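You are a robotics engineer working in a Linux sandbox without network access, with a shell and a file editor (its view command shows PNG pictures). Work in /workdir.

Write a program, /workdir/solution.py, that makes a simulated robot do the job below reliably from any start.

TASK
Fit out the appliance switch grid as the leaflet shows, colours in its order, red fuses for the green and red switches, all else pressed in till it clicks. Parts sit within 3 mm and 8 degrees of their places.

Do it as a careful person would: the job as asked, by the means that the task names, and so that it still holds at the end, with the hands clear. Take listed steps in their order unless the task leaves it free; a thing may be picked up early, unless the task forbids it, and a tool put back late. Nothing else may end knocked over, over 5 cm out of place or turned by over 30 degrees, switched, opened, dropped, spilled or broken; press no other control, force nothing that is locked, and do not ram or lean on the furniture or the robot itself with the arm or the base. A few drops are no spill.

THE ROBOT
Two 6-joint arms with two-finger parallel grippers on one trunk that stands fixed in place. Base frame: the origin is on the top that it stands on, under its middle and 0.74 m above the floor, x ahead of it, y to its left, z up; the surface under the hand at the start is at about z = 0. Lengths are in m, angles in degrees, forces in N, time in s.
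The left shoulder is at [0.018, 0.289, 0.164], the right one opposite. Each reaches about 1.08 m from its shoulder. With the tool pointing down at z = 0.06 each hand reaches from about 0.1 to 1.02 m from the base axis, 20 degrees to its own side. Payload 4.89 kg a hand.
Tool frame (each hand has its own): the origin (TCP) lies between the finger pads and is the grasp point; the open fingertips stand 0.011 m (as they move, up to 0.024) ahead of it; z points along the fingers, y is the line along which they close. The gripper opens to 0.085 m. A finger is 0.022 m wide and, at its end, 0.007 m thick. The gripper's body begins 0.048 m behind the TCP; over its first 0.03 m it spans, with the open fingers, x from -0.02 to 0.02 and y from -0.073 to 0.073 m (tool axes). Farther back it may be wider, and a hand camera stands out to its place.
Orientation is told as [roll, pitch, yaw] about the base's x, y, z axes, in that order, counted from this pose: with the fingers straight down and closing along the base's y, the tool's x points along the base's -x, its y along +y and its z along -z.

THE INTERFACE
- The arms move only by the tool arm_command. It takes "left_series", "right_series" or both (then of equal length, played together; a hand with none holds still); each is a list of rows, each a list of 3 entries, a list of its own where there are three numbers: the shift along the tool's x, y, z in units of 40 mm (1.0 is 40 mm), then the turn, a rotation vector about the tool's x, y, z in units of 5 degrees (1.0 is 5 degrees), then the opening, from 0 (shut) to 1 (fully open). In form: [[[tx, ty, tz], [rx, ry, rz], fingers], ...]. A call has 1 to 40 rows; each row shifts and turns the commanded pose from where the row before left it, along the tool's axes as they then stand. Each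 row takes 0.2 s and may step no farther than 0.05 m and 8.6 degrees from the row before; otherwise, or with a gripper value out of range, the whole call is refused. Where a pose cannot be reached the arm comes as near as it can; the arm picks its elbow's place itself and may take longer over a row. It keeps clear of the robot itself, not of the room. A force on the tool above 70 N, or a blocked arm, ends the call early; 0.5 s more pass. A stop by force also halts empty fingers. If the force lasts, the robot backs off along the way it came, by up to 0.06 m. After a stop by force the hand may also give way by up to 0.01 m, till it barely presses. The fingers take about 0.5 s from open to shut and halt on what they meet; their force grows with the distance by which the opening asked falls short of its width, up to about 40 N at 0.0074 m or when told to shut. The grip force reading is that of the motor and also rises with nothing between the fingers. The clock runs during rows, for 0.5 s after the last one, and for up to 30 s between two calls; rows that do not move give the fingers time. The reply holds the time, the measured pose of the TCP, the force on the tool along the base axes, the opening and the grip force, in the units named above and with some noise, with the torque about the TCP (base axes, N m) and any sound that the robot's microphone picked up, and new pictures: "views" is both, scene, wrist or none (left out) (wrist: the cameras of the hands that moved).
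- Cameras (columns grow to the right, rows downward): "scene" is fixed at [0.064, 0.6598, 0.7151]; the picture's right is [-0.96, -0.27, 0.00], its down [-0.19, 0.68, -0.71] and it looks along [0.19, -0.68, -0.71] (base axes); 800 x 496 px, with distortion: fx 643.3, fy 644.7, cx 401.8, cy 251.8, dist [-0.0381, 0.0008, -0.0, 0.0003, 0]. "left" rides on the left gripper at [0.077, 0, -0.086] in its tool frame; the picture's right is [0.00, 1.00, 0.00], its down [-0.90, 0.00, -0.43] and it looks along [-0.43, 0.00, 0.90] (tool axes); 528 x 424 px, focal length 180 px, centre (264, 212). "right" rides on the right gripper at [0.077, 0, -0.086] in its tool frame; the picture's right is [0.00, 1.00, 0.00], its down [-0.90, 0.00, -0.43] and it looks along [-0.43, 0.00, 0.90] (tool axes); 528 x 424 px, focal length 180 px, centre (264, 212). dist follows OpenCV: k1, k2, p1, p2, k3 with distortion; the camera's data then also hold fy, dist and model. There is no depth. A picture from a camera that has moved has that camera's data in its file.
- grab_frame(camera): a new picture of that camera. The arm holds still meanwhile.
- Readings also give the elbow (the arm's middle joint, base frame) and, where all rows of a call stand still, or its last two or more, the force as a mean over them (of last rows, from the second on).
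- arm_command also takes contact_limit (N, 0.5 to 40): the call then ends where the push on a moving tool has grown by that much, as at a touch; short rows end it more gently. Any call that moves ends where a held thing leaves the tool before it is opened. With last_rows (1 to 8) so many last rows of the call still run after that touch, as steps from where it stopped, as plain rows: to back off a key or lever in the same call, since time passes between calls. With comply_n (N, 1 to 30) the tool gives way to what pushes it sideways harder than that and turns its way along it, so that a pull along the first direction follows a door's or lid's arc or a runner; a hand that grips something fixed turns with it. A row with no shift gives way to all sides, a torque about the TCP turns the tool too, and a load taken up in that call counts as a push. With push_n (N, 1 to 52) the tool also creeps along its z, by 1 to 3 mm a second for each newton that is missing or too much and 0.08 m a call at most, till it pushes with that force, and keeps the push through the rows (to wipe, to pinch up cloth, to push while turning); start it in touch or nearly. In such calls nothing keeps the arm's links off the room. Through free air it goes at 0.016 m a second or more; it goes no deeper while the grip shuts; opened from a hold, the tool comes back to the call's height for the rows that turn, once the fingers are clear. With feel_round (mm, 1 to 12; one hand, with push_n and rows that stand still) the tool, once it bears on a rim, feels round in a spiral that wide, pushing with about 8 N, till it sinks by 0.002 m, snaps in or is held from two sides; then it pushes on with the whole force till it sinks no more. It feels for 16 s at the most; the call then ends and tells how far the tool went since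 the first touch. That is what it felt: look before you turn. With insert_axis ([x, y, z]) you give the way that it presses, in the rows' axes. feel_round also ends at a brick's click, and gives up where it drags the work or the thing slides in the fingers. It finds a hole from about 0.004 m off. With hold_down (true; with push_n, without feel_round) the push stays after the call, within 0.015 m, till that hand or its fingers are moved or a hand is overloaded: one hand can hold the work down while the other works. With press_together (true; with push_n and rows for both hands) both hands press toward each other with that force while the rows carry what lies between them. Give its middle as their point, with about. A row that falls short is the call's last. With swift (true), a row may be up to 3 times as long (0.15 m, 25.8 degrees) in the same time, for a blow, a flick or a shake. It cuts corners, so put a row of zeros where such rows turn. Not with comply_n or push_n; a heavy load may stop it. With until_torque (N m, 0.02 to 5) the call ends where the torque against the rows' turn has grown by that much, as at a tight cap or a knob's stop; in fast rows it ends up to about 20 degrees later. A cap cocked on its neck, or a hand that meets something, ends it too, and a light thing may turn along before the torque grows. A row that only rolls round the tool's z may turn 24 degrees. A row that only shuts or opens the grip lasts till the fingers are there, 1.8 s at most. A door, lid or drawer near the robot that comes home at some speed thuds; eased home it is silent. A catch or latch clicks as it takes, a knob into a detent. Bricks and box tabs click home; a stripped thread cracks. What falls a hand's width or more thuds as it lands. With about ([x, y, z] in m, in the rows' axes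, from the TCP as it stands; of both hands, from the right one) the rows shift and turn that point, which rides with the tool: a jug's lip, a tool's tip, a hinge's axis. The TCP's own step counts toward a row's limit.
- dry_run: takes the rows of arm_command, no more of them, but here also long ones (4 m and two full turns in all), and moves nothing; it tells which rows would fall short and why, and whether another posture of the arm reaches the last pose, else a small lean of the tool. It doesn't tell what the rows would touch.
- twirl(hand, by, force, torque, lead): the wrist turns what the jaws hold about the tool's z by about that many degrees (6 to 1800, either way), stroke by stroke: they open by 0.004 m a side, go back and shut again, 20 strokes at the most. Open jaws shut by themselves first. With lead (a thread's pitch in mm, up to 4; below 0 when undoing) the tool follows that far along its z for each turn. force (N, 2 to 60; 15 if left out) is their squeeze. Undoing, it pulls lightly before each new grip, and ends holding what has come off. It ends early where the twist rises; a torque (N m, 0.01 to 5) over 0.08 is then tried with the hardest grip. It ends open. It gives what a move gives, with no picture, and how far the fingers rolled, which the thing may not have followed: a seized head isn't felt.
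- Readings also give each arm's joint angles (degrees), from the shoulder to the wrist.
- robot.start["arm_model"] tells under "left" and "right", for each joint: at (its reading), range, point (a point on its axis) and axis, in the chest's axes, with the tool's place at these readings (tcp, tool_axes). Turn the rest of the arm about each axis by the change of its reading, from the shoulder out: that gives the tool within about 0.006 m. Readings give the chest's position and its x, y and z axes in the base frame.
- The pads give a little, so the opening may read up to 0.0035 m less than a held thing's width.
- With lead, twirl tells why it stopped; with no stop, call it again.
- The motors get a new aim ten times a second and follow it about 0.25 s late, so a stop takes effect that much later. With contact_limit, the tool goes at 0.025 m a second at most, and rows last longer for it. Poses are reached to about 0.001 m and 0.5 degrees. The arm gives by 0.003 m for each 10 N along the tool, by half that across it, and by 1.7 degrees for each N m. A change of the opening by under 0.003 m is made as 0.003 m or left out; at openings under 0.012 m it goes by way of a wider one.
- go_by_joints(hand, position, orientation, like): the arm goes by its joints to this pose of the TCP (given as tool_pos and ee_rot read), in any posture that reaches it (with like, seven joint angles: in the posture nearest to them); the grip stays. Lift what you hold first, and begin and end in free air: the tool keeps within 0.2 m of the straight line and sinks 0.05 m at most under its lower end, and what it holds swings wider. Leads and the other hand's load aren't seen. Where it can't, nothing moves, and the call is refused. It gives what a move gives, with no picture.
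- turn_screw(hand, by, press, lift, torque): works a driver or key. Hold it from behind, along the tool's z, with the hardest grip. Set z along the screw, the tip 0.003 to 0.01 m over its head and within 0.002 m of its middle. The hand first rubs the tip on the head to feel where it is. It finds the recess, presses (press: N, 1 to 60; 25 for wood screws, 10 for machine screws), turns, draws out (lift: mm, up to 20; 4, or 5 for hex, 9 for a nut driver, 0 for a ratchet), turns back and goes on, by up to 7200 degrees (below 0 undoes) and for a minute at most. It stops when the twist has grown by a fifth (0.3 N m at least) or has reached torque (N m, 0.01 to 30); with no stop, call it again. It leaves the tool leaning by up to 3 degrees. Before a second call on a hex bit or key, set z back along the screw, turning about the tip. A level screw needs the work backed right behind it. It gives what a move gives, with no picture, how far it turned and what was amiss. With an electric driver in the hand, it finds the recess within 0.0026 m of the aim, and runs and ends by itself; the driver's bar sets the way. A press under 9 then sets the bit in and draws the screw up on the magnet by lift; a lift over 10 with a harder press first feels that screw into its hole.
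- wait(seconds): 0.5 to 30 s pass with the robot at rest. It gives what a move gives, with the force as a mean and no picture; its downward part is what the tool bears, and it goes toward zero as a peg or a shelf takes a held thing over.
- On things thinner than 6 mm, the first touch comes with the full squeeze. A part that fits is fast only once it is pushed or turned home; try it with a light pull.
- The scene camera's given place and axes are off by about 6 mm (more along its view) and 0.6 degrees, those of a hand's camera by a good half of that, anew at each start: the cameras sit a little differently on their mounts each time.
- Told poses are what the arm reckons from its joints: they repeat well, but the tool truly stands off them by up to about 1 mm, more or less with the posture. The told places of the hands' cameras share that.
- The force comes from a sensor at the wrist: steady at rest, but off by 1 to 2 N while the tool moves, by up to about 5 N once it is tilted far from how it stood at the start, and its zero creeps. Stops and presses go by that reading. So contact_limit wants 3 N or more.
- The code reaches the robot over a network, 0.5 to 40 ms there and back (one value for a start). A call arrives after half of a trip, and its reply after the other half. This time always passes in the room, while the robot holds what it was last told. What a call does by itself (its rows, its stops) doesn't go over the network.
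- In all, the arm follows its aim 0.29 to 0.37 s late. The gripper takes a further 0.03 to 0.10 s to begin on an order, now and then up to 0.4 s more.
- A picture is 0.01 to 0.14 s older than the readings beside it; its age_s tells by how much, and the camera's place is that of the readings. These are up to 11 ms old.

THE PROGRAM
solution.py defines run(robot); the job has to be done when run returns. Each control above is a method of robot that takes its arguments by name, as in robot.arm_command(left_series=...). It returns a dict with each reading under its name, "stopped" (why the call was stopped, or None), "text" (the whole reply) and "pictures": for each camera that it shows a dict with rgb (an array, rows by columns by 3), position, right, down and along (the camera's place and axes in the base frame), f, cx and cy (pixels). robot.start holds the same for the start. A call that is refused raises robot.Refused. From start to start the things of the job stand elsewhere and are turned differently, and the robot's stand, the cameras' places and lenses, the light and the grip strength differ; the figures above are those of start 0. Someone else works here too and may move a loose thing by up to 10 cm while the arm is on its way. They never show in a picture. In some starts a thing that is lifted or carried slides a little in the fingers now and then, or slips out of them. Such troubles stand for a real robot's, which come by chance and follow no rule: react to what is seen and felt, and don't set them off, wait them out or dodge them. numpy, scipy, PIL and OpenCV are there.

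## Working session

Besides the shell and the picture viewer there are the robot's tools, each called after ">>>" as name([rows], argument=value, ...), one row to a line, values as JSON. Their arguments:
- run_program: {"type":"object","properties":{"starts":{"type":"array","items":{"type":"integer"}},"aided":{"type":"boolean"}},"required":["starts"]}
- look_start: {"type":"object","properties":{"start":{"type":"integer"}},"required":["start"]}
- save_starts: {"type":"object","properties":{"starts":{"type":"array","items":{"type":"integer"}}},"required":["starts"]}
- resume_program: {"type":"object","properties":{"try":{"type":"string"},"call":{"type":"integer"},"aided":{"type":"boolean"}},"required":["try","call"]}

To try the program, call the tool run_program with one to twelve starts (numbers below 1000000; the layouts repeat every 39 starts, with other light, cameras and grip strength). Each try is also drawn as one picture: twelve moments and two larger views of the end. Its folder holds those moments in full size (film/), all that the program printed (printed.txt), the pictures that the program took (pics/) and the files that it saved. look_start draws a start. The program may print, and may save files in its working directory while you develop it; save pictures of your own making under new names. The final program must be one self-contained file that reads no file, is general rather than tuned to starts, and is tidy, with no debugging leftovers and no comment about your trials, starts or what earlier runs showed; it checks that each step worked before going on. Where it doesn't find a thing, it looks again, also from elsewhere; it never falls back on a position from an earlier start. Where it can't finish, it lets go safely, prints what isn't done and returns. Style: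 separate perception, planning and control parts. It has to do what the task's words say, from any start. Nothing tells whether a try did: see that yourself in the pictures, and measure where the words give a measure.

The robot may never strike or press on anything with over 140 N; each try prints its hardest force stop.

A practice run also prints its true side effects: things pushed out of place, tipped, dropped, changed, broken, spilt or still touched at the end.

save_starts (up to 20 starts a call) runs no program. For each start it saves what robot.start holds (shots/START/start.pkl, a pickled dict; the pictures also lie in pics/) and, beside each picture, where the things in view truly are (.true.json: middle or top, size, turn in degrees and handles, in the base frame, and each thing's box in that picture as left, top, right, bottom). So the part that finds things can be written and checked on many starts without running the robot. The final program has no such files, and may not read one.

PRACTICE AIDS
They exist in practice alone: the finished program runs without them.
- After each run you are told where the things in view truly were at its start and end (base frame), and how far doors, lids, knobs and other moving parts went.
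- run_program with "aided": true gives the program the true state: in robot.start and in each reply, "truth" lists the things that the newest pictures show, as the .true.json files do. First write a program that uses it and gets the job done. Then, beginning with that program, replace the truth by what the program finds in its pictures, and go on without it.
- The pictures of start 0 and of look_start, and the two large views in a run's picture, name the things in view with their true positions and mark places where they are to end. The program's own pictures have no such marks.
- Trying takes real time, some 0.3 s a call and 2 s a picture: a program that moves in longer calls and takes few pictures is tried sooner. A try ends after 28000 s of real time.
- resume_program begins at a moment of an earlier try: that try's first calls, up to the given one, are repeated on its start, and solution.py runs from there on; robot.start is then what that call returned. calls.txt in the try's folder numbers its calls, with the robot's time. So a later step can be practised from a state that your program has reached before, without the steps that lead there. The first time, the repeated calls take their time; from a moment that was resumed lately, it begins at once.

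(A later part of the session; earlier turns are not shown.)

```bash
cd /workdir && ls -la src dev && wc -l src/*.py && cat build.sh
```

```text
dev:
total 54808
drwxr-xr-x  2 agent agent     4096 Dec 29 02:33 .
drwxr-xr-x 10 agent agent     4096 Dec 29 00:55 ..
-rw-r--r--  1 agent agent     4052 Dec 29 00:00 arm0.py
-rw-r--r--  1 agent agent     2221 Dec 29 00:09 ba.py
-rw-r--r--  1 agent agent     1590 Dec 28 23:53 base.py
-rw-r--r--  1 agent agent     2458 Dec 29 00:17 e11.py
-rw-r--r--  1 agent agent      430 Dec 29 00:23 e12.py
-rw-r--r--  1 agent agent     1803 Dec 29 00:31 e13.py
-rw-r--r--  1 agent agent     1065 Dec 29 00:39 e14.py
-rw-r--r--  1 agent agent     1291 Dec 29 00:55 e15.py
-rw-r--r--  1 agent agent     1748 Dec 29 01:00 e15b.py
-rw-r--r--  1 agent agent     1005 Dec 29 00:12 exp1.py
-rw-r--r--  1 agent agent     1658 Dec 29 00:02 fitcol.py
-rw-r--r--  1 agent agent     1277 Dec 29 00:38 fitcol2.py
-rw-r--r--  1 agent agent     3386 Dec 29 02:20 found103.pkl
-rw-r--r--  1 agent agent     3386 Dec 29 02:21 found104.pkl
-rw-r--r--  1 agent agent     3222 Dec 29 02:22 found115.pkl
-rw-r--r--  1 agent agent     3386 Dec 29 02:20 found78.pkl
-rw-r--r--  1 agent agent     3222 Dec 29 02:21 found79.pkl
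-rw-r--r--  1 agent agent     3386 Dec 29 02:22 found92.pkl
-rw-r--r--  1 agent agent     3386 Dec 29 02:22 found93.pkl
-rw-r--r--  1 agent agent     3386 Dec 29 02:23 found94.pkl
-rw-r--r--  1 agent agent     3386 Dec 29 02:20 found98.pkl
-rw-r--r--  1 agent agent    27757 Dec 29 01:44 gt.pkl
-rw-r--r--  1 agent agent     1712 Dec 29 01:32 gt.py
-rw-r--r--  1 agent agent     1266 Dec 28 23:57 kin.py
-rw-r--r--  1 agent agent     1359 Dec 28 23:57 layout.py
-rw-r--r--  1 agent agent     5052 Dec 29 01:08 lib.py
-rw-r--r--  1 agent agent     1426 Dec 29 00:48 m1.py
-rw-r--r--  1 agent agent     2221 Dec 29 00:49 m2.py
-rw-r--r--  1 agent agent     2208 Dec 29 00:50 m3.py
-rw-r--r--  1 agent agent      820 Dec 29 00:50 m4.py
-rw-r--r--  1 agent agent      935 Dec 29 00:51 m5.py
-rw-r--r--  1 agent agent     1960 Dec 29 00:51 m6.py
-rw-r--r--  1 agent agent      995 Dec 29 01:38 m7.py
-rw-r--r--  1 agent agent     1025 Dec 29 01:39 m8.py
-rw-r--r--  1 agent agent     2879 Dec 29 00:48 measure.py
-rw-r--r--  1 agent agent      574 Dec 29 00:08 mont.py
-rw-r--r--  1 agent agent     1926 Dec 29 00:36 ovh.py
-rw-r--r--  1 agent agent     1116 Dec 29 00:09 rect.py
-rw-r--r--  1 agent agent      619 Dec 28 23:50 sheet.py
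-rw-r--r--  1 agent agent 25739882 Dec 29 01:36 stat.pkl
-rw-r--r--  1 agent agent     1993 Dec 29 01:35 stats1.py
-rw-r--r--  1 agent agent      784 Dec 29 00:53 t1.py
-rw-r--r--  1 agent agent     1301 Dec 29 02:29 t10.py
-rw-r--r--  1 agent agent      424 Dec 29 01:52 t11.py
-rw-r--r--  1 agent agent     1278 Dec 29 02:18 t12.py
-rw-r--r--  1 agent agent      334 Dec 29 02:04 t13.py
-rw-r--r--  1 agent agent     1156 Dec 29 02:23 t14.py
-rw-r--r--  1 agent agent      986 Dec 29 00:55 t2.py
-rw-r--r--  1 agent agent      546 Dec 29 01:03 t3.py
-rw-r--r--  1 agent agent      407 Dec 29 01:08 t4.py
-rw-r--r--  1 agent agent      165 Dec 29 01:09 t5.py
-rw-r--r--  1 agent agent     1279 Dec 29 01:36 t6.py
-rw-r--r--  1 agent agent      438 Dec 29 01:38 t7.py
-rw-r--r--  1 agent agent      603 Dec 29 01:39 t8.py
-rw-r--r--  1 agent agent      566 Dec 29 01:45 t9.py
-rw-r--r--  1 agent agent      583 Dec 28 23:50 truths.py
-rw-r--r--  1 agent agent  3344234 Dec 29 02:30 world103.pkl
-rw-r--r--  1 agent agent  3344234 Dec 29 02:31 world104.pkl
-rw-r--r--  1 agent agent  3344234 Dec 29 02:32 world115.pkl
-rw-r--r--  1 agent agent  3344234 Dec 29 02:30 world78.pkl
-rw-r--r--  1 agent agent  3343906 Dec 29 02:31 world79.pkl
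-rw-r--r--  1 agent agent  3344234 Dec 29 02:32 world92.pkl
-rw-r--r--  1 agent agent  3344234 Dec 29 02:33 world93.pkl
-rw-r--r--  1 agent agent  3344234 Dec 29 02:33 world94.pkl
-rw-r--r--  1 agent agent  3344234 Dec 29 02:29 world98.pkl

src:
total 120
drwxr-xr-x  2 agent agent  4096 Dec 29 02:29 .
drwxr-xr-x 10 agent agent  4096 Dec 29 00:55 ..
-rw-r--r--  1 agent agent  2687 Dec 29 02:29 a_head.py
-rw-r--r--  1 agent agent  6125 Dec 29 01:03 b_robot.py
-rw-r--r--  1 agent agent  4989 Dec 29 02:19 c_solids.py
-rw-r--r--  1 agent agent  4006 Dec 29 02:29 c_z_kit.py
-rw-r--r--  1 agent agent  6832 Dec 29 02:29 c_zz_kinds.py
-rw-r--r--  1 agent agent  5653 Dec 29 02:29 d_view.py
-rw-r--r--  1 agent agent 10476 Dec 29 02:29 e_fit.py
-rw-r--r--  1 agent agent  4560 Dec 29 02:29 e_g_scene.py
-rw-r--r--  1 agent agent 10154 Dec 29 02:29 e_h_parts.py
-rw-r--r--  1 agent agent  5925 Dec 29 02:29 e_i_world.py
-rw-r--r--  1 agent agent  7157 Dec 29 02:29 f_space.py
-rw-r--r--  1 agent agent  4369 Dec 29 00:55 g_a_looks.py
-rw-r--r--  1 agent agent  7753 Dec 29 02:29 g_b_grips.py
-rw-r--r--  1 agent agent  6729 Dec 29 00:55 h_control.py
   91 src/a_head.py
  109 src/b_robot.py
   98 src/c_solids.py
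   90 src/c_z_kit.py
  144 src/c_zz_kinds.py
  129 src/d_view.py
  183 src/e_fit.py
   86 src/e_g_scene.py
  181 src/e_h_parts.py
  113 src/e_i_world.py
  135 src/f_space.py
   91 src/g_a_looks.py
  141 src/g_b_grips.py
  147 src/h_control.py
 1738 total
#!/bin/sh
cd /workdir; python - "$@" <<'P'
import glob,sys
parts=[open(f).read().strip('\n') for f in sorted(glob.glob('src/*.py'))+sys.argv[1:]]
open('solution.py','w').write('\n\n\n'.join(parts)+'\n')
P
python -m py_compile solution.py
```

```bash
cd /workdir && cat src/a_head.py src/b_robot.py src/c_solids.py
```

```text
import copy
import functools
import itertools
import math
from dataclasses import dataclass, field

import cv2
import numpy as np
from scipy import ndimage
from scipy.linalg import block_diag
from scipy.sparse import csr_matrix
from scipy.sparse.csgraph import dijkstra
from scipy.spatial.distance import cdist
from scipy.spatial.transform import Rotation

# ----------------------------------------------------------------------------
# Geometry: poses are 4 x 4 matrices, lengths are metres, angles are degrees
# ----------------------------------------------------------------------------

MM = 0.001
X, Y, Z = np.eye(3)
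TOOL_DOWN = np.diag([-1.0, 1.0, -1.0])


def pose(position=(0, 0, 0), rotation=np.eye(3)):
    """One pose, or a stack of them if positions or rotations are stacked."""
    stack = np.broadcast_shapes(np.shape(position)[:-1], np.shape(rotation)[:-2])
    result = np.tile(np.eye(4), stack + (1, 1))
    result[..., :3, 3], result[..., :3, :3] = position, rotation
    return result


def turn(axis, degrees):
    return Rotation.from_rotvec(np.asarray(axis, float) * math.radians(degrees)).as_matrix()


def inverse(T):
    return np.linalg.inv(T)


def apply(T, points):
    """Points moved by one pose, or by each of a stack of poses."""
    place = T[..., None, :3, 3] if T.ndim > 2 else T[:3, 3]
    return np.asarray(points) @ np.swapaxes(T[..., :3, :3], -1, -2) + place


def shifted(T, offset):
    result = T.copy()
    result[..., :3, 3] += offset
    return result


def dot(a, b):
    return (a * b).sum(axis=-1)


def unit(v):
    return v / np.maximum(np.linalg.norm(v, axis=-1, keepdims=True), 1e-12)


def yaw_of(T):
    return math.degrees(math.atan2(T[1, 0], T[0, 0]))


def levelled(T):
    """The nearest pose of something that stands flat on the table."""
    return pose((T[0, 3], T[1, 3], 0), turn(Z, yaw_of(T)))


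def difference(A, B):
    """Distance and angle between two poses."""
    cosine = (np.trace(A[:3, :3].T @ B[:3, :3]) - 1) / 2
    return np.linalg.norm(A[:3, 3] - B[:3, 3]), math.degrees(math.acos(np.clip(cosine, -1, 1)))


def blend(A, B, count):
    """Poses on the straight way from A to B, without A and with B."""
    spin = Rotation.from_matrix(B[:3, :3] @ A[:3, :3].T).as_rotvec()
    share = np.arange(1, count + 1)[:, None] / count
    return pose(A[:3, 3] + share * (B[:3, 3] - A[:3, 3]), Rotation.from_rotvec(share * spin).as_matrix() @ A[:3, :3])


def grid(*spans):
    """All points of a grid; each span is a list of values."""
    return np.stack(np.meshgrid(*spans, indexing="ij"), axis=-1)


def tool_axes(yaw=0.0, pitch=0.0, roll=0.0):
    return turn(Z, yaw) @ turn(Y, pitch) @ turn(X, roll) @ TOOL_DOWN


# ----------------------------------------------------------------------------
# The robot's build: kinematics, and balls that fill out its links and hands
# ----------------------------------------------------------------------------

SIDES = ("left", "right")
MIRROR = {"left": np.array([1.0, 1.0, 1.0]), "right": np.array([1.0, -1.0, 1.0])}
SHOULDER = np.array([0.06, 0.42, 0.164])
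UPPER_ARM, FOREARM, WRIST_OFFSET, WRIST_LINK, TOOL_LENGTH = 0.425, 0.392, 0.134, 0.1, 0.242
JOINT_RANGE = np.array([[-70, 85], [-88, 100], [12, 161], [-60, 265], [18, 162], [-170, 170]])
PARKED = np.array([45.0, -40.0, 90.0, 50.0, 90.0, 0.0])
FULL_GAP = 0.085
CAMERA_PLACE = np.array([0.077, 0.0, -0.086])
CAMERA_MOUNT = pose(CAMERA_PLACE, turn(Y, -25.5) @ turn(Z, 90))

# Per link: its radius and the number of balls along it.
LINK_BALLS = ((0.075, 2), (0.06, 3), (0.06, 4), (0.05, 11), (0.06, 4),
              (0.042, 12), (0.042, 5), (0.042, 5), (0.042, 6))
LINK_OF_BALL = np.repeat(np.arange(len(LINK_BALLS)), [count for _, count in LINK_BALLS])
LINK_RADII = np.array([radius for radius, _ in LINK_BALLS])[LINK_OF_BALL]
PEDESTAL, UPPER_LINK, FOREARM_LINK, FLANGE = 0, 3, 5, 8
MAST = np.array([(x, y, 0.03, 0.04) for x in (-0.02, 0.015) for y in (-0.02, 0.02)]
                + [(-0.045 - 0.25 * rise, 0, 0.05 + rise, 0.025) for rise in np.linspace(0, 0.8, 25)])


def fingertip(gap):
    """How far the fingertips stand ahead of the TCP at this opening."""
    return math.sqrt(0.0571 ** 2 - (gap / 2 - 0.005) ** 2) - 0.032


def forward(side, joints):
    """Tool poses and the centres of the link balls for rows of joint angles."""
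    q1, q2, q3, q4, q5, q6 = np.radians(np.atleast_2d(joints).T)[..., None]
    out = np.cos(q1) * X - np.sin(q1) * Y
    across = np.cross(out, Z)
    shoulder = SHOULDER + 0 * out
    elbow = shoulder + UPPER_ARM * (np.sin(q2) * out + np.cos(q2) * Z)
    wrist1 = elbow + FOREARM * (np.sin(q2 + q3) * out + np.cos(q2 + q3) * Z)
    wrist2 = wrist1 + WRIST_OFFSET * across
    link = np.cos(q2 + q3 - q4) * out - np.sin(q2 + q3 - q4) * Z
    wrist3 = wrist2 + WRIST_LINK * link
    ahead = np.sin(q5) * np.cross(link, across) + np.cos(q5) * across
    x_axis = np.sin(q6) * np.cross(ahead, link) - np.cos(q6) * link
    flip = MIRROR[side]
    tools = np.tile(np.eye(4), (len(out), 1, 1))
    tools[:, :3, 0], tools[:, :3, 2] = x_axis * flip, ahead * flip
    tools[:, :3, 1] = np.cross(tools[:, :3, 2], tools[:, :3, 0])
    tools[:, :3, 3] = (wrist3 + TOOL_LENGTH * ahead) * flip
    ends = ((shoulder - 0.13 * Z, shoulder - 0.1 * Z), (shoulder - 0.06 * Z, shoulder + 0.02 * Z),
            (shoulder + 0.04 * across, shoulder + 0.16 * across),
            (shoulder + 0.138 * across, elbow + 0.138 * across), (elbow + 0.02 * across, elbow + 0.16 * across),
            (elbow + 0.007 * across, wrist1 + 0.007 * across), (wrist1 - 0.013 * across, wrist2),
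            (wrist2 - 0.028 * link, wrist3), (wrist3 - 0.028 * ahead, wrist3 + 0.14 * ahead))
    balls = [np.linspace(a, b, count, axis=1) for (a, b), (_, count) in zip(ends, LINK_BALLS)]
    return tools, np.concatenate(balls, axis=1) * flip


def joints_for(side, tools):
    """Joint angles for tool poses, with the elbow up; NaN where there are none."""
    tools = np.reshape(tools, (-1, 4, 4))
    x_axis, ahead, place = (tools[:, :3, column] * MIRROR[side] for column in (0, 2, 3))
    wrist = place - TOOL_LENGTH * ahead - SHOULDER
    radius = np.hypot(wrist[:, 0], wrist[:, 1])
    with np.errstate(invalid="ignore"):
        q1 = np.arctan2(-wrist[:, 1], wrist[:, 0]) - np.arcsin(WRIST_OFFSET / radius)
        out = np.outer(np.cos(q1), X) - np.outer(np.sin(q1), Y)
        q5 = np.arccos(dot(ahead, np.cross(out, Z)))
        slope = np.arctan2(-dot(ahead, out), -ahead[:, 2])
        link = np.cos(slope)[:, None] * out - np.outer(np.sin(slope), Z)
        reach, height = dot(wrist - WRIST_LINK * link, out), wrist[:, 2] - WRIST_LINK * link[:, 2]
        q3 = np.arccos((reach ** 2 + height ** 2 - UPPER_ARM ** 2 - FOREARM ** 2) / (2 * UPPER_ARM * FOREARM))
    q2 = np.arctan2(reach, height) - np.arctan2(FOREARM * np.sin(q3), UPPER_ARM + FOREARM * np.cos(q3))
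    q6 = np.arctan2(dot(x_axis, np.cross(ahead, link)), -dot(x_axis, link))
    return np.degrees(np.stack([q1, q2, q3, q2 + q3 - slope, q5, q6], axis=1))


def comfortable(joints):
    """Whether postures keep off the joints' limits and off the singular postures."""
    _, q2, q3, q4, _, _ = np.radians(joints.T)
    reach = UPPER_ARM * np.sin(q2) + FOREARM * np.sin(q2 + q3) + WRIST_LINK * np.cos(q2 + q3 - q4)
    return np.all((joints > JOINT_RANGE[:, 0]) & (joints < JOINT_RANGE[:, 1]), axis=1) & (reach > 0.07)


@functools.lru_cache(maxsize=None)
def hand_balls(gap_mm):
    """Rows of x, y, z and radius in the tool's frame; the last two are the camera and its stalk."""
    inner, tip = gap_mm / 2, fingertip(gap_mm * MM) / MM
    crank = math.asin((42.5 - inner) / 57.1) - 0.12
    knuckle, heel = (inner + 7.5, tip - 44.5), (inner + 25.5, tip - 51)
    driver = (30.6 + 31.7 * math.cos(crank), -83.5 + 31.7 * math.sin(crank))
    half = [(x, inner + y, tip - 1, 1.0) for x in (-10, 10) for y in (1, 6)]
    for back, radius, count in ((3.5, 3.5, 4), (8.5, 3.8, 4), (14, 4.4, 4), (20, 5.2, 3), (27, 6, 3), (34, 7, 2)):
        half += [(x, inner + radius, tip - back, radius) for x in np.linspace(radius - 11, 11 - radius, count)]
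    for start, end, width, count in ((knuckle, heel, 7, 2), (heel, driver, 7, 2), (driver, (30, -83), 7, 2),
                                     (knuckle, (13, -77), 13, 3)):
        for y, z in np.linspace(start, end, 5):
            half += [(x, y, z, 7.5) for x in np.linspace(-width, width, count)]
    half += [(0, 18, -70, 20), (14, 18, -88, 22), (-14, 18, -88, 22), (-40, 7, -94, 15), (-40, 7, -114, 15)]
    middle = [(-8, 0, -66, 19), (8, 0, -66, 19), (52, 0, -108, 16), (82, 0, -96, 23)]
    return np.vstack([half, np.array(half) * (1, -1, 1, 1), middle]) * MM


def other_side(side):
    return SIDES[side == "left"]


def placed(T, balls):
    return np.column_stack([apply(T, balls[:, :3]), balls[:, 3]])


# ----------------------------------------------------------------------------
# Shapes: things are put together from convex solids, measured in millimetres
# ----------------------------------------------------------------------------

GROUND, DARK, HOLE, WHITE, METAL, WOOD, BRASS, SLEEVE, BROWN, BLUE, GREEN, YELLOW, RED = range(13)
COLOUR_NAMES = {BLUE: "blue", GREEN: "green", YELLOW: "yellow", RED: "red", BROWN: "brown"}


@dataclass
class Solid:
    """What lies between two polygons. A round solid has no edges between its sides."""
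    rims: np.ndarray
    material: int
    round: bool = False

    def moved(self, T):
        return Solid(apply(T, self.rims), self.material, self.round)

    def planes(self):
        """Outward normal and offset of each side, of the bottom and of the top."""
        lower, upper = self.rims
        sides = unit(np.cross(np.roll(lower, -1, axis=0) - lower, upper - lower))
        up = unit(np.cross(lower[1] - lower[0], lower[2] - lower[1]))
        normals = np.vstack([sides, -up, up])
        return np.column_stack([normals, -dot(normals, np.vstack([lower, lower[0], upper[0]]))])

    def edges(self):
        """The ends of each edge, the two faces that meet there, and whether they meet smoothly."""
        count = len(self.rims[0])
        for side in range(count):
            yield self.rims[:, side], (side, (side - 1) % count), self.round
            for level in (0, 1):
                yield self.rims[level, [side, (side + 1) % count]], (side, count + level), False


def loft(lower, upper, heights, material, round=False):
    rims = [np.column_stack([outline, np.full(len(outline), z)]) for outline, z in zip((lower, upper), heights)]
    return Solid(np.array(rims) * MM, material, round)


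def block(xs, ys, zs, material, chamfer=0.0):
    """A block from ranges; a single number is a width about zero. The chamfer narrows its foot."""
    (x0, x1), (y0, y1) = (sorted(span) if np.ndim(span) else (-span / 2, span / 2) for span in (xs, ys))
    upper = np.array([(x0, y0), (x1, y0), (x1, y1), (x0, y1)], float)
    return loft(upper - chamfer * np.sign(upper - upper.mean(axis=0)), upper, zs, material)


def cylinder(diameter, zs, material, sides=16):
    angles = np.linspace(0, 2 * math.pi, sides, endpoint=False)
    outline = np.column_stack([np.cos(angles), np.sin(angles)]) * diameter / (1 + math.cos(math.pi / sides))
    return loft(outline, outline, zs, material, round=True)


def moved(solids, T):
    return [solid.moved(T) for solid in solids]


def bounds(solids):
    """The pose and the half sizes of the upright block that holds the solids."""
    corners = np.vstack([solid.rims.reshape(-1, 3) for solid in solids])
    return pose((corners.min(axis=0) + corners.max(axis=0)) / 2), np.ptp(corners, axis=0) / 2


class Shape:
    """Solids made ready for casting rays, with points spread along their edges."""

    def __init__(self, solids, spacing=2.5 * MM):
        self.solids = solids
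        planes = [solid.planes() for solid in solids]
        counts = [len(own) for own in planes]
        self.planes, self.first_plane = np.float32(np.vstack(planes)), np.cumsum([0] + counts[:-1])
        for index, (solid, own) in enumerate(zip(solids, planes)):
            own[:-2 * solid.round] = index + 2
        materials = np.repeat([solid.material for solid in solids], counts)
        surfaces = np.column_stack([np.round(np.vstack(planes), 5) + 0.0, materials])
        self.surfaces = np.append(np.unique(surfaces, axis=0, return_inverse=True)[1], -1)
        self.materials = np.append(materials, GROUND)
        samples = []
        for solid, first in zip(solids, self.first_plane):
            for (start, end), faces, smooth in solid.edges():
                count = math.ceil(np.linalg.norm(end - start) / spacing)
                step = (end - start) / count
                samples += [(start + (k + 0.5) * step, step, first + faces, smooth) for k in range(count)]
        self.points, self.steps, self.faces, self.smooth = map(np.array, zip(*samples))

    def cast(self, origins, rays):
        """How many ray lengths away the shape is met, and on which plane; -1 where it is missed."""
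        origins, rays = np.float32(origins).T, np.float32(rays).T
        depth, plane = np.full(rays.shape[1], np.inf, np.float32), np.full(rays.shape[1], -1)
        for first, planes in zip(self.first_plane, np.split(self.planes, self.first_plane[1:])):
            slopes = planes[:, :3] @ rays + np.float32(1e-12)
            crossings = (planes[:, :3] @ origins + planes[:, 3:]) / -slopes
            beyond = np.copysign(np.float32(np.inf), slopes)
            entries = np.minimum(crossings, -beyond)
            entry, leave = entries.max(axis=0), np.maximum(crossings, -beyond).min(axis=0)
            hit = np.flatnonzero((entry > 0) & (entry <= leave) & (entry < depth))
            depth[hit], plane[hit] = entry[hit], first + entries[:, hit].argmax(axis=0)
        return depth, plane
```

```bash
cd /workdir && cat src/c_z_kit.py src/c_zz_kinds.py src/d_view.py
```

```text
# ----------------------------------------------------------------------------
# The kit. Each part is modelled about its middle, turned as it sits in the box
# ----------------------------------------------------------------------------

SIGNS = (-1, 1)
COLUMNS = (42, 14, -14, -42)
SWITCH_ROW, FUSE_ROW = -48, 48
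RACK_HOLES = (-125, -167, -209, -251)
BOARD_TOP, DECK, RIM = 12, 48, 51


def lowered(solids, by):
    return moved(solids, pose(-by * MM * Z))


def module_solids(head):
    body = [block(32, 23.2, (0, 3), DARK, chamfer=1.5), block(32, 23.2, (3, 24), DARK)]
    return body + [block(40, 26, (24, 26.8), head), block(30, 21.6, (26.8, 38), head)]


def switch_solids(colour):
    roof = np.array([(-12, 38), (12, 38), (12, 42.4), (0, 44), (-12, 42.4)])
    rocker = loft(roof, roof, (-8.7, 8.7), colour).moved(pose(rotation=turn(X, 90)))
    return lowered(module_solids(WHITE) + [rocker], 22)


def holder_solids():
    screws = [cylinder(5.5, (-16.2, 16.2), BRASS, 6).moved(pose((0, side * 5 * MM, 11 * MM), turn(Y, 90)))
              for side in SIGNS]
    return lowered(module_solids(DARK) + screws + [cylinder(7.8, (38, 38.1), HOLE, 10)], 19)


def plate_solids():
    borders = [73] + [column + side * 11.5 for column in COLUMNS for side in (1, -1)] + [-73]
    return ([block(58.2, span, (-5, 5), WHITE) for span in zip(borders[::2], borders[1::2])]
            + [block((side * 15.5, side * 29.1), 146, (-5, 5), WHITE) for side in SIGNS])


def fuse_solids():
    return [cylinder(6.3, (-6, 6), SLEEVE, 10)] + [cylinder(6.3, span, METAL, 10) for span in ((-12.4, -6), (6, 12.4))]


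def cap_solids():
    return [cylinder(15.8, (-8.7, 8.7), DARK), cylinder(8, (-8.8, -8.7), HOLE, 10)]


def strip_solids(colours):
    solids = [block(14, 112, (-5, 13), WHITE), block(7, 90, (-13, -5), WHITE)]
    for column, colour in zip(COLUMNS, colours):
        span = (column - 12, column + 12)
        solids += [block((-6.1, -0.5), span, (13, 13.1), colour), block((-7.1, -7), span, (5.2, 12.1), colour)]
    return solids


def box_solids():
    """The box, about the point on the table under its middle."""
    solids = [block(156, 146, (BOARD_TOP, DECK), METAL), block(42.7, 146, (DECK, RIM), METAL),
              block(10, 92, (RIM, RIM + 0.1), HOLE), block((-16, -9), (47, 63), (RIM, RIM + 0.1), RED)]
    for side in SIGNS:
        solids += [block(156, (side * 69.5, side * 73), (DECK, RIM), METAL),
                   block((side * 74.5, side * 78), 146, (DECK, RIM), METAL)]
    return solids + [block((row - 16.7, row + 16.7), (column - 12.2, column + 12.2), (DECK, DECK + 0.1), HOLE)
                     for row in (SWITCH_ROW, FUSE_ROW) for column in COLUMNS]


def board_solids():
    """The board that holds the box: the fuse rack, corner stops, the strip's cradle and the plates' battens."""
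    solids = [block((-90, 170), 560, (0, BOARD_TOP), WOOD), block((-65, -35), (-266, -110), (BOARD_TOP, 22), WOOD)]
    for a, b in itertools.product(SIGNS, SIGNS):
        solids += [block((a * 79, a * 87), (b * 44, b * 81.5), (BOARD_TOP, 26), WOOD),
                   block((a * 49, a * 79), (b * 73.5, b * 81.5), (BOARD_TOP, 26), WOOD),
                   block((130 + a * 5, 130 + a * 13), (b * 23, b * 37), (BOARD_TOP, 21), WOOD),
                   block((98, 142), (a * 200 + b * 59, a * 200 + b * 67), (BOARD_TOP, 19), WOOD)]
    return solids + [block((-53.5, -46.5), (y - 3.5, y + 3.5), (22, 22.1), HOLE) for y in RACK_HOLES]


CARD = pose(MM * Z, turn(Y, -62))
CARD_SIZE = (300, 420)


def leaflet_solids():
    """The leaflet's card, about the middle of its foot, leaning away along x."""
    return moved([block((0, CARD_SIZE[0]), CARD_SIZE[1], (-1, 0), WHITE)], CARD)


def finger_solids(gap):
    """The last part of both fingers, in the tool's frame."""
    inner, tip = gap / MM / 2, fingertip(gap) / MM
    return [block(22, (side * inner, side * (inner + thick)), (tip - 50, tip - back), DARK)
            for side in SIGNS for thick, back in ((7, 0), (12, 18))]
# ----------------------------------------------------------------------------
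# The kit: how each kind of part is found, held and fitted
# ----------------------------------------------------------------------------

HALF_FINGER = 11
HALF_TURNS = pose(rotation=np.array([np.eye(3), turn(Z, 180)]))
ALL_TURNS = pose(rotation=np.array([turn(Z, angle) for angle in range(0, 360, 15)]))
FLIPS = pose(rotation=np.array([np.eye(3), turn(X, 180), turn(Y, 180), turn(Z, 180)]))


@dataclass(eq=False)
class Grip:
    """The tool's pose in a part's frame, the width between the fingers, and how surely they hold."""
    pose: np.ndarray
    width: float
    merit: float = 0.0

    @property
    def from_top(self):
        return self.pose[2, 2] < -0.9


def grips(width, closing, approach, tip, merit):
    """The two grips, with the camera on either side, that put the middle of the fingertips at tip."""
    place = np.array(tip) * MM - approach * fingertip(width * MM)
    return [Grip(pose(place, np.column_stack([np.cross(across, approach), across, approach])), width * MM, merit)
            for across in (closing, -closing)]


def top_grips(width, level, merit, closing=X, shifts=(0,)):
    """Grips from above with the fingertips at this level."""
    return [grip for shift in shifts for grip in grips(width, closing, -Z, (0, shift, level), merit - abs(shift) / 8)]


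def low_grips(width, level, depths, angles, closing=X):
    """Grips from the side or from below that leave all above this level to the other hand."""
    inward, result = np.cross(Z, closing), []
    for depth, angle in itertools.product(depths, np.radians(angles)):
        tip = depth * math.cos(angle) * inward + (level - HALF_FINGER * math.cos(angle)) * Z
        result += grips(width, closing, math.cos(angle) * inward + math.sin(angle) * Z, tip, depth / 2)
    return result


@dataclass(eq=False)
class Handling:
    """engage: how far above its seat the part first meets a rim; push: the force to seat it through the grip;
    press: the opening and the level at which fingertips press it till it clicks, if it clicks."""
    grips: list
    symmetries: np.ndarray
    engage: float
    push: float
    press: tuple = None


def module_handling(foot):
    angles = range(0, 91, 15)
    holds = (top_grips(30, foot + 28.7, 4) + top_grips(21.6, foot + 28.7, -8, Y)
             + low_grips(32, foot + 21.5, (7, 3), angles) + low_grips(23.2, foot + 21.5, (8, 3), angles, Y))
    return Handling(holds, HALF_TURNS, 24 * MM, 45, (31.5 * MM, (foot + 26.8) * MM))


PLATE_HANDLING = Handling(top_grips(58.2, -2.5, 4, shifts=(0, 20, -20, 40, -40)), FLIPS, 11 * MM, 12, (38 * MM, 5 * MM))
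FUSE_HANDLING = Handling(top_grips(6.3, 4, 4) + low_grips(6.3, 0, (2,), (0,)),
                         np.vstack([ALL_TURNS, ALL_TURNS @ FLIPS[1]]), 11 * MM, 5)
CAP_HANDLING = Handling(top_grips(15.8, -2, 4) + top_grips(15.8, 1.4, 1) + low_grips(15.8, -1.4, (4,), (0, 10, 90)),
                        ALL_TURNS, 14 * MM, 28, (0.0, 8.7 * MM))
STRIP_HANDLING = Handling(
    top_grips(14, 5, 4, shifts=(0, 10, -10, 20, -20, 30, -30))
    + [grip for side in SIGNS for shift in (30, 18, -18, -30)
       for grip in grips(26, Z, side * X, (side * 4, shift, 0), abs(shift) / 10)],
    HALF_TURNS[:1], 8 * MM, 28, (0.0, 13 * MM))


@dataclass(eq=False)
class Kind:
    """tilts, spins: the ways the part may lie; mark: a spot inside it of its telling material;
    reach: how far from a promising place that spot may be; homes: its places on the board at the outset;
    family: the colours that such parts come in; clarity: how well its edges show."""
    name: str
    solids: list
    handling: Handling
    tilts: tuple
    spins: tuple
    material: int
    reach: float
    mark: tuple = (0, 0, 0)
    homes: tuple = ()
    family: tuple = ()
    clarity: float = 1.0

    def __post_init__(self):
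        plain = [solid for solid in self.solids if solid.material not in (HOLE, BRASS)]
        self.shape, self.rough = Shape(self.solids), Shape(plain, 7 * MM)
        self.half = bounds(self.solids)[1]
        self.radius = np.linalg.norm(self.half)
        self.mark = np.array(self.mark) * MM
        corners = [solid.rims.reshape(-1, 3) for solid in plain]
        self.skin = np.unique(np.vstack(corners + [Shape(plain, 14 * MM).points]).round(4), axis=0)
        spans = [np.linspace(3 * MM - half, half - 3 * MM, 2 + int(half / (11 * MM))) for half in self.half]
        self.balls = grid(*spans, [4 * MM]).reshape(-1, 4)
        yaws = np.linspace(0, 360, max(18, round(self.radius / 0.0014)), endpoint=False)
        self.rotations = np.array([turn(Z, yaw) @ turn(Y, tilt) @ turn(Z, spin) for tilt in self.tilts
                                   for spin in (self.spins if tilt % 180 else [0]) for yaw in yaws])


SWITCH_COLOURS = (BLUE, GREEN, YELLOW, RED)
MODULE_LIES = dict(tilts=(0, 30, 62, 86, 110, 145, 180), spins=np.arange(0, 180, 22.5), reach=12 * MM)
SWITCHES = {colour: Kind(COLOUR_NAMES[colour] + " switch", switch_solids(colour), module_handling(-22),
                         material=colour, mark=(0, 0, 19), family=SWITCH_COLOURS, **MODULE_LIES)
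            for colour in SWITCH_COLOURS}
HOLDER = Kind("fuse holder", holder_solids(), module_handling(-19), material=DARK, **MODULE_LIES)
PLATE = Kind("cover plate", plate_solids(), PLATE_HANDLING, (0,), (0,), WHITE, 75 * MM,
             homes=((120, -200, 24), (120, 200, 24)))
FUSES = {colour: Kind(COLOUR_NAMES[colour] + " fuse", fuse_solids(), FUSE_HANDLING, (0, 60, 90), (0,), colour, 8 * MM,
                      homes=tuple((-50, y, 24.5) for y in RACK_HOLES), family=(RED, BROWN), clarity=0.7)
         for colour in (RED, BROWN)}
CAP = Kind("fuse cap", cap_solids(), CAP_HANDLING, (0, 50, 90, 130, 180), (0,), DARK, 10 * MM)


def strip_kind(colours):
    return Kind("name strip", strip_solids(colours), STRIP_HANDLING, (0, 90, 180), (0, 180), WHITE, 52 * MM,
                mark=(0, 0, 4), homes=((130, 0, 25),))


@dataclass(eq=False)
class Slot:
    """A place in the box, as the pose of the seated part in the board's frame."""
    kind: Kind
    seat: np.ndarray
    done: bool = False


def leaflet_steps(order):
    """The slots of each step in the leaflet, for this order of colours from left to right."""
    def row(kinds, x, z):
        return [Slot(kind, pose(np.array([x, y, z]) * MM)) for kind, y in zip(kinds, COLUMNS)]

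    fuses = [FUSES[RED if colour in (GREEN, RED) else BROWN] for colour in order]
    return [row([SWITCHES[colour] for colour in order], SWITCH_ROW, 46),
            row([HOLDER] * 4, FUSE_ROW, 43),
            [Slot(PLATE, pose(np.array([x, 0, RIM + 5]) * MM)) for x in (SWITCH_ROW, FUSE_ROW)],
            row(fuses, FUSE_ROW, 63.5),
            row([CAP] * 4, FUSE_ROW, 71),
            [Slot(strip_kind(order), pose((RIM + 5) * MM * Z))]]
# ----------------------------------------------------------------------------
# Perception: pictures
# ----------------------------------------------------------------------------

# Per material, the usual range of: log of the grey level, log of red over green, log of blue over green.
TONES = np.array([ranges for _, ranges in sorted({
    GROUND: ((0, 6), (-9, 9), (-9, 9)),
    DARK: ((0, 4.3), (-0.07, 0.1), (-0.1, 0.1)),
    HOLE: ((0, 4.0), (-0.15, 0.15), (-0.15, 0.15)),
    WHITE: ((4.95, 6), (-0.04, 0.04), (-0.06, 0.04)),
    METAL: ((4.4, 6), (-0.06, 0.2), (-0.3, 0.08)),
    WOOD: ((0, 6), (0.03, 0.25), (-0.45, -0.08)),
    BRASS: ((0, 6), (0, 0.4), (-1.5, 0)),
    SLEEVE: ((0, 5), (0.25, 2), (-0.9, 0)),
    BROWN: ((0, 4.6), (0.3, 0.72), (-0.9, -0.35)),
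    BLUE: ((0, 6), (-1.4, -0.25), (0.2, 0.7)),
    GREEN: ((0, 6), (-0.9, -0.2), (-0.7, -0.12)),
    YELLOW: ((4.2, 6), (0.1, 0.3), (-3, -0.6)),
    RED: ((0, 6), (0.85, 2), (-0.85, 0))}.items())], np.float32)
TONE_SLACK = np.float32([0.45, 0.1, 0.12])


@dataclass
class Lens:
    """What has been learnt about one hand camera."""
    mount: np.ndarray = field(default_factory=lambda: np.eye(4))
    gains: np.ndarray = field(default_factory=lambda: np.ones(3))


def sample(image, pixels):
    """Bilinear values of an image at pixel positions of any shape; zero outside."""
    flat = np.float32(pixels.reshape(-1, 2))
    padded = np.concatenate([flat, np.zeros((1024 - len(flat) % 1024, 2), np.float32)]).reshape(-1, 1024, 2)
    values = cv2.remap(image, padded, None, cv2.INTER_LINEAR, borderMode=cv2.BORDER_CONSTANT)
    return values.reshape(-1, *image.shape[2:])[:len(flat)].reshape(pixels.shape[:-1] + image.shape[2:])


def blurred(image, sigma):
    return cv2.GaussianBlur(image, (0, 0), sigma)


def likeness(colours, materials):
    """From 0 to 1, how well white-balanced colours go with these materials."""
    red, green, blue = np.moveaxis(np.log(colours + 8), -1, 0)
    tones = np.stack([(red + green + blue) / 3, red - green, blue - green], axis=-1)
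    excess = (tones - np.clip(tones, TONES[materials, :, 0], TONES[materials, :, 1])) / TONE_SLACK
    return 1 / (1 + dot(excess, excess))


class View:
    def __init__(self, picture, side, lens, hand, robot):
        """hand: balls of the camera's own hand, in the tool's frame; robot: all other balls."""
        axes = np.column_stack([picture[key] for key in ("right", "down", "along")])
        self.told = pose(picture["position"], Rotation.from_matrix(axes).as_matrix())
        self.tool = self.told @ inverse(CAMERA_MOUNT)
        self.rgb, self.side, self.lens = picture["rgb"], side, lens
        self.focal, self.centre = picture["f"], np.float32([picture["cx"], picture["cy"]]) - 0.5
        self.balls = np.vstack([placed(self.tool, hand), robot])
        self.layers = {}

    @property
    def pose(self):
        return self.told @ self.lens.mount

    @property
    def eye(self):
        return self.pose[:3, 3]

    def local(self, points):
        camera = self.pose
        return (points - camera[:3, 3]) @ camera[:3, :3]

    def pixels(self, local):
        return local[..., :2] / np.maximum(local[..., 2:], 1e-4) * self.focal + self.centre

    def project(self, points):
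        return self.pixels(self.local(points))

    def sees(self, points):
        return sample(self.clear, self.project(points)) > 0.99

    def colours(self, points):
        return sample(self.layer(colour_layer), self.project(points))

    def bared(self):
        """The same view with nothing masked, for looking at what fingers hold."""
        twin = copy.copy(self)
        twin.balls, twin.layers = self.balls[:0], {}
        return twin

    def layer(self, make, *settings):
        """An image made from this view, kept for further use."""
        if (make, settings) not in self.layers:
            self.layers[make, settings] = make(self, *settings)
        return self.layers[make, settings]

    @property
    def clear(self):
        return self.layer(clear_layer)


def clear_layer(view):
    """1 where the robot does not hide the scene."""
    height, width = view.rgb.shape[:2]
    flat = (np.mgrid[0.5:width:2, 0.5:height:2].T - view.centre) / view.focal
    rays = np.float32(unit(np.dstack([flat, np.ones(flat.shape[:2])])))
    centres, radii = view.local(view.balls[:, :3]), view.balls[:, 3]
    ahead = (centres[:, 2] > -radii / 2) & (np.linalg.norm(centres, axis=1) > radii)
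    cones = centres[ahead] / np.sqrt(dot(centres, centres)[ahead] - radii[ahead] ** 2)[:, None]
    shown = np.float32([(row @ np.float32(cones.T)).max(axis=-1, initial=0) < 1 for row in rays])
    mask = cv2.resize(shown, (width, height), interpolation=cv2.INTER_NEAREST)
    return cv2.erode(mask, np.ones((5, 5)), borderType=cv2.BORDER_CONSTANT, borderValue=0)


def colour_layer(view):
    return blurred(np.float32(view.rgb * view.lens.gains), 0.6)


def edge_layer(view, blur):
    """Edges of any contrast at about unit strength, as the cosine and sine of twice their direction."""
    if blur:
        return blurred(view.layer(edge_layer, 0), blur) * math.hypot(1, 1.3 * blur)
    colour = view.layer(colour_layer)
    level = blurred(colour.mean(axis=2), 1.5)[..., None] + 25
    across, down = (cv2.Scharr(colour, -1, *order, scale=1 / 32) / level for order in ((1, 0), (0, 1)))
    energy = (across ** 2 + down ** 2).mean(axis=2)
    floor = 0.012 ** 2 + 4 * np.median(energy)
    directions = np.dstack([(down ** 2 - across ** 2).mean(axis=2), -2 * (across * down).mean(axis=2)])
    return np.float32(directions * (view.clear / (cv2.dilate(energy, np.ones((3, 3))) + floor))[..., None])
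```

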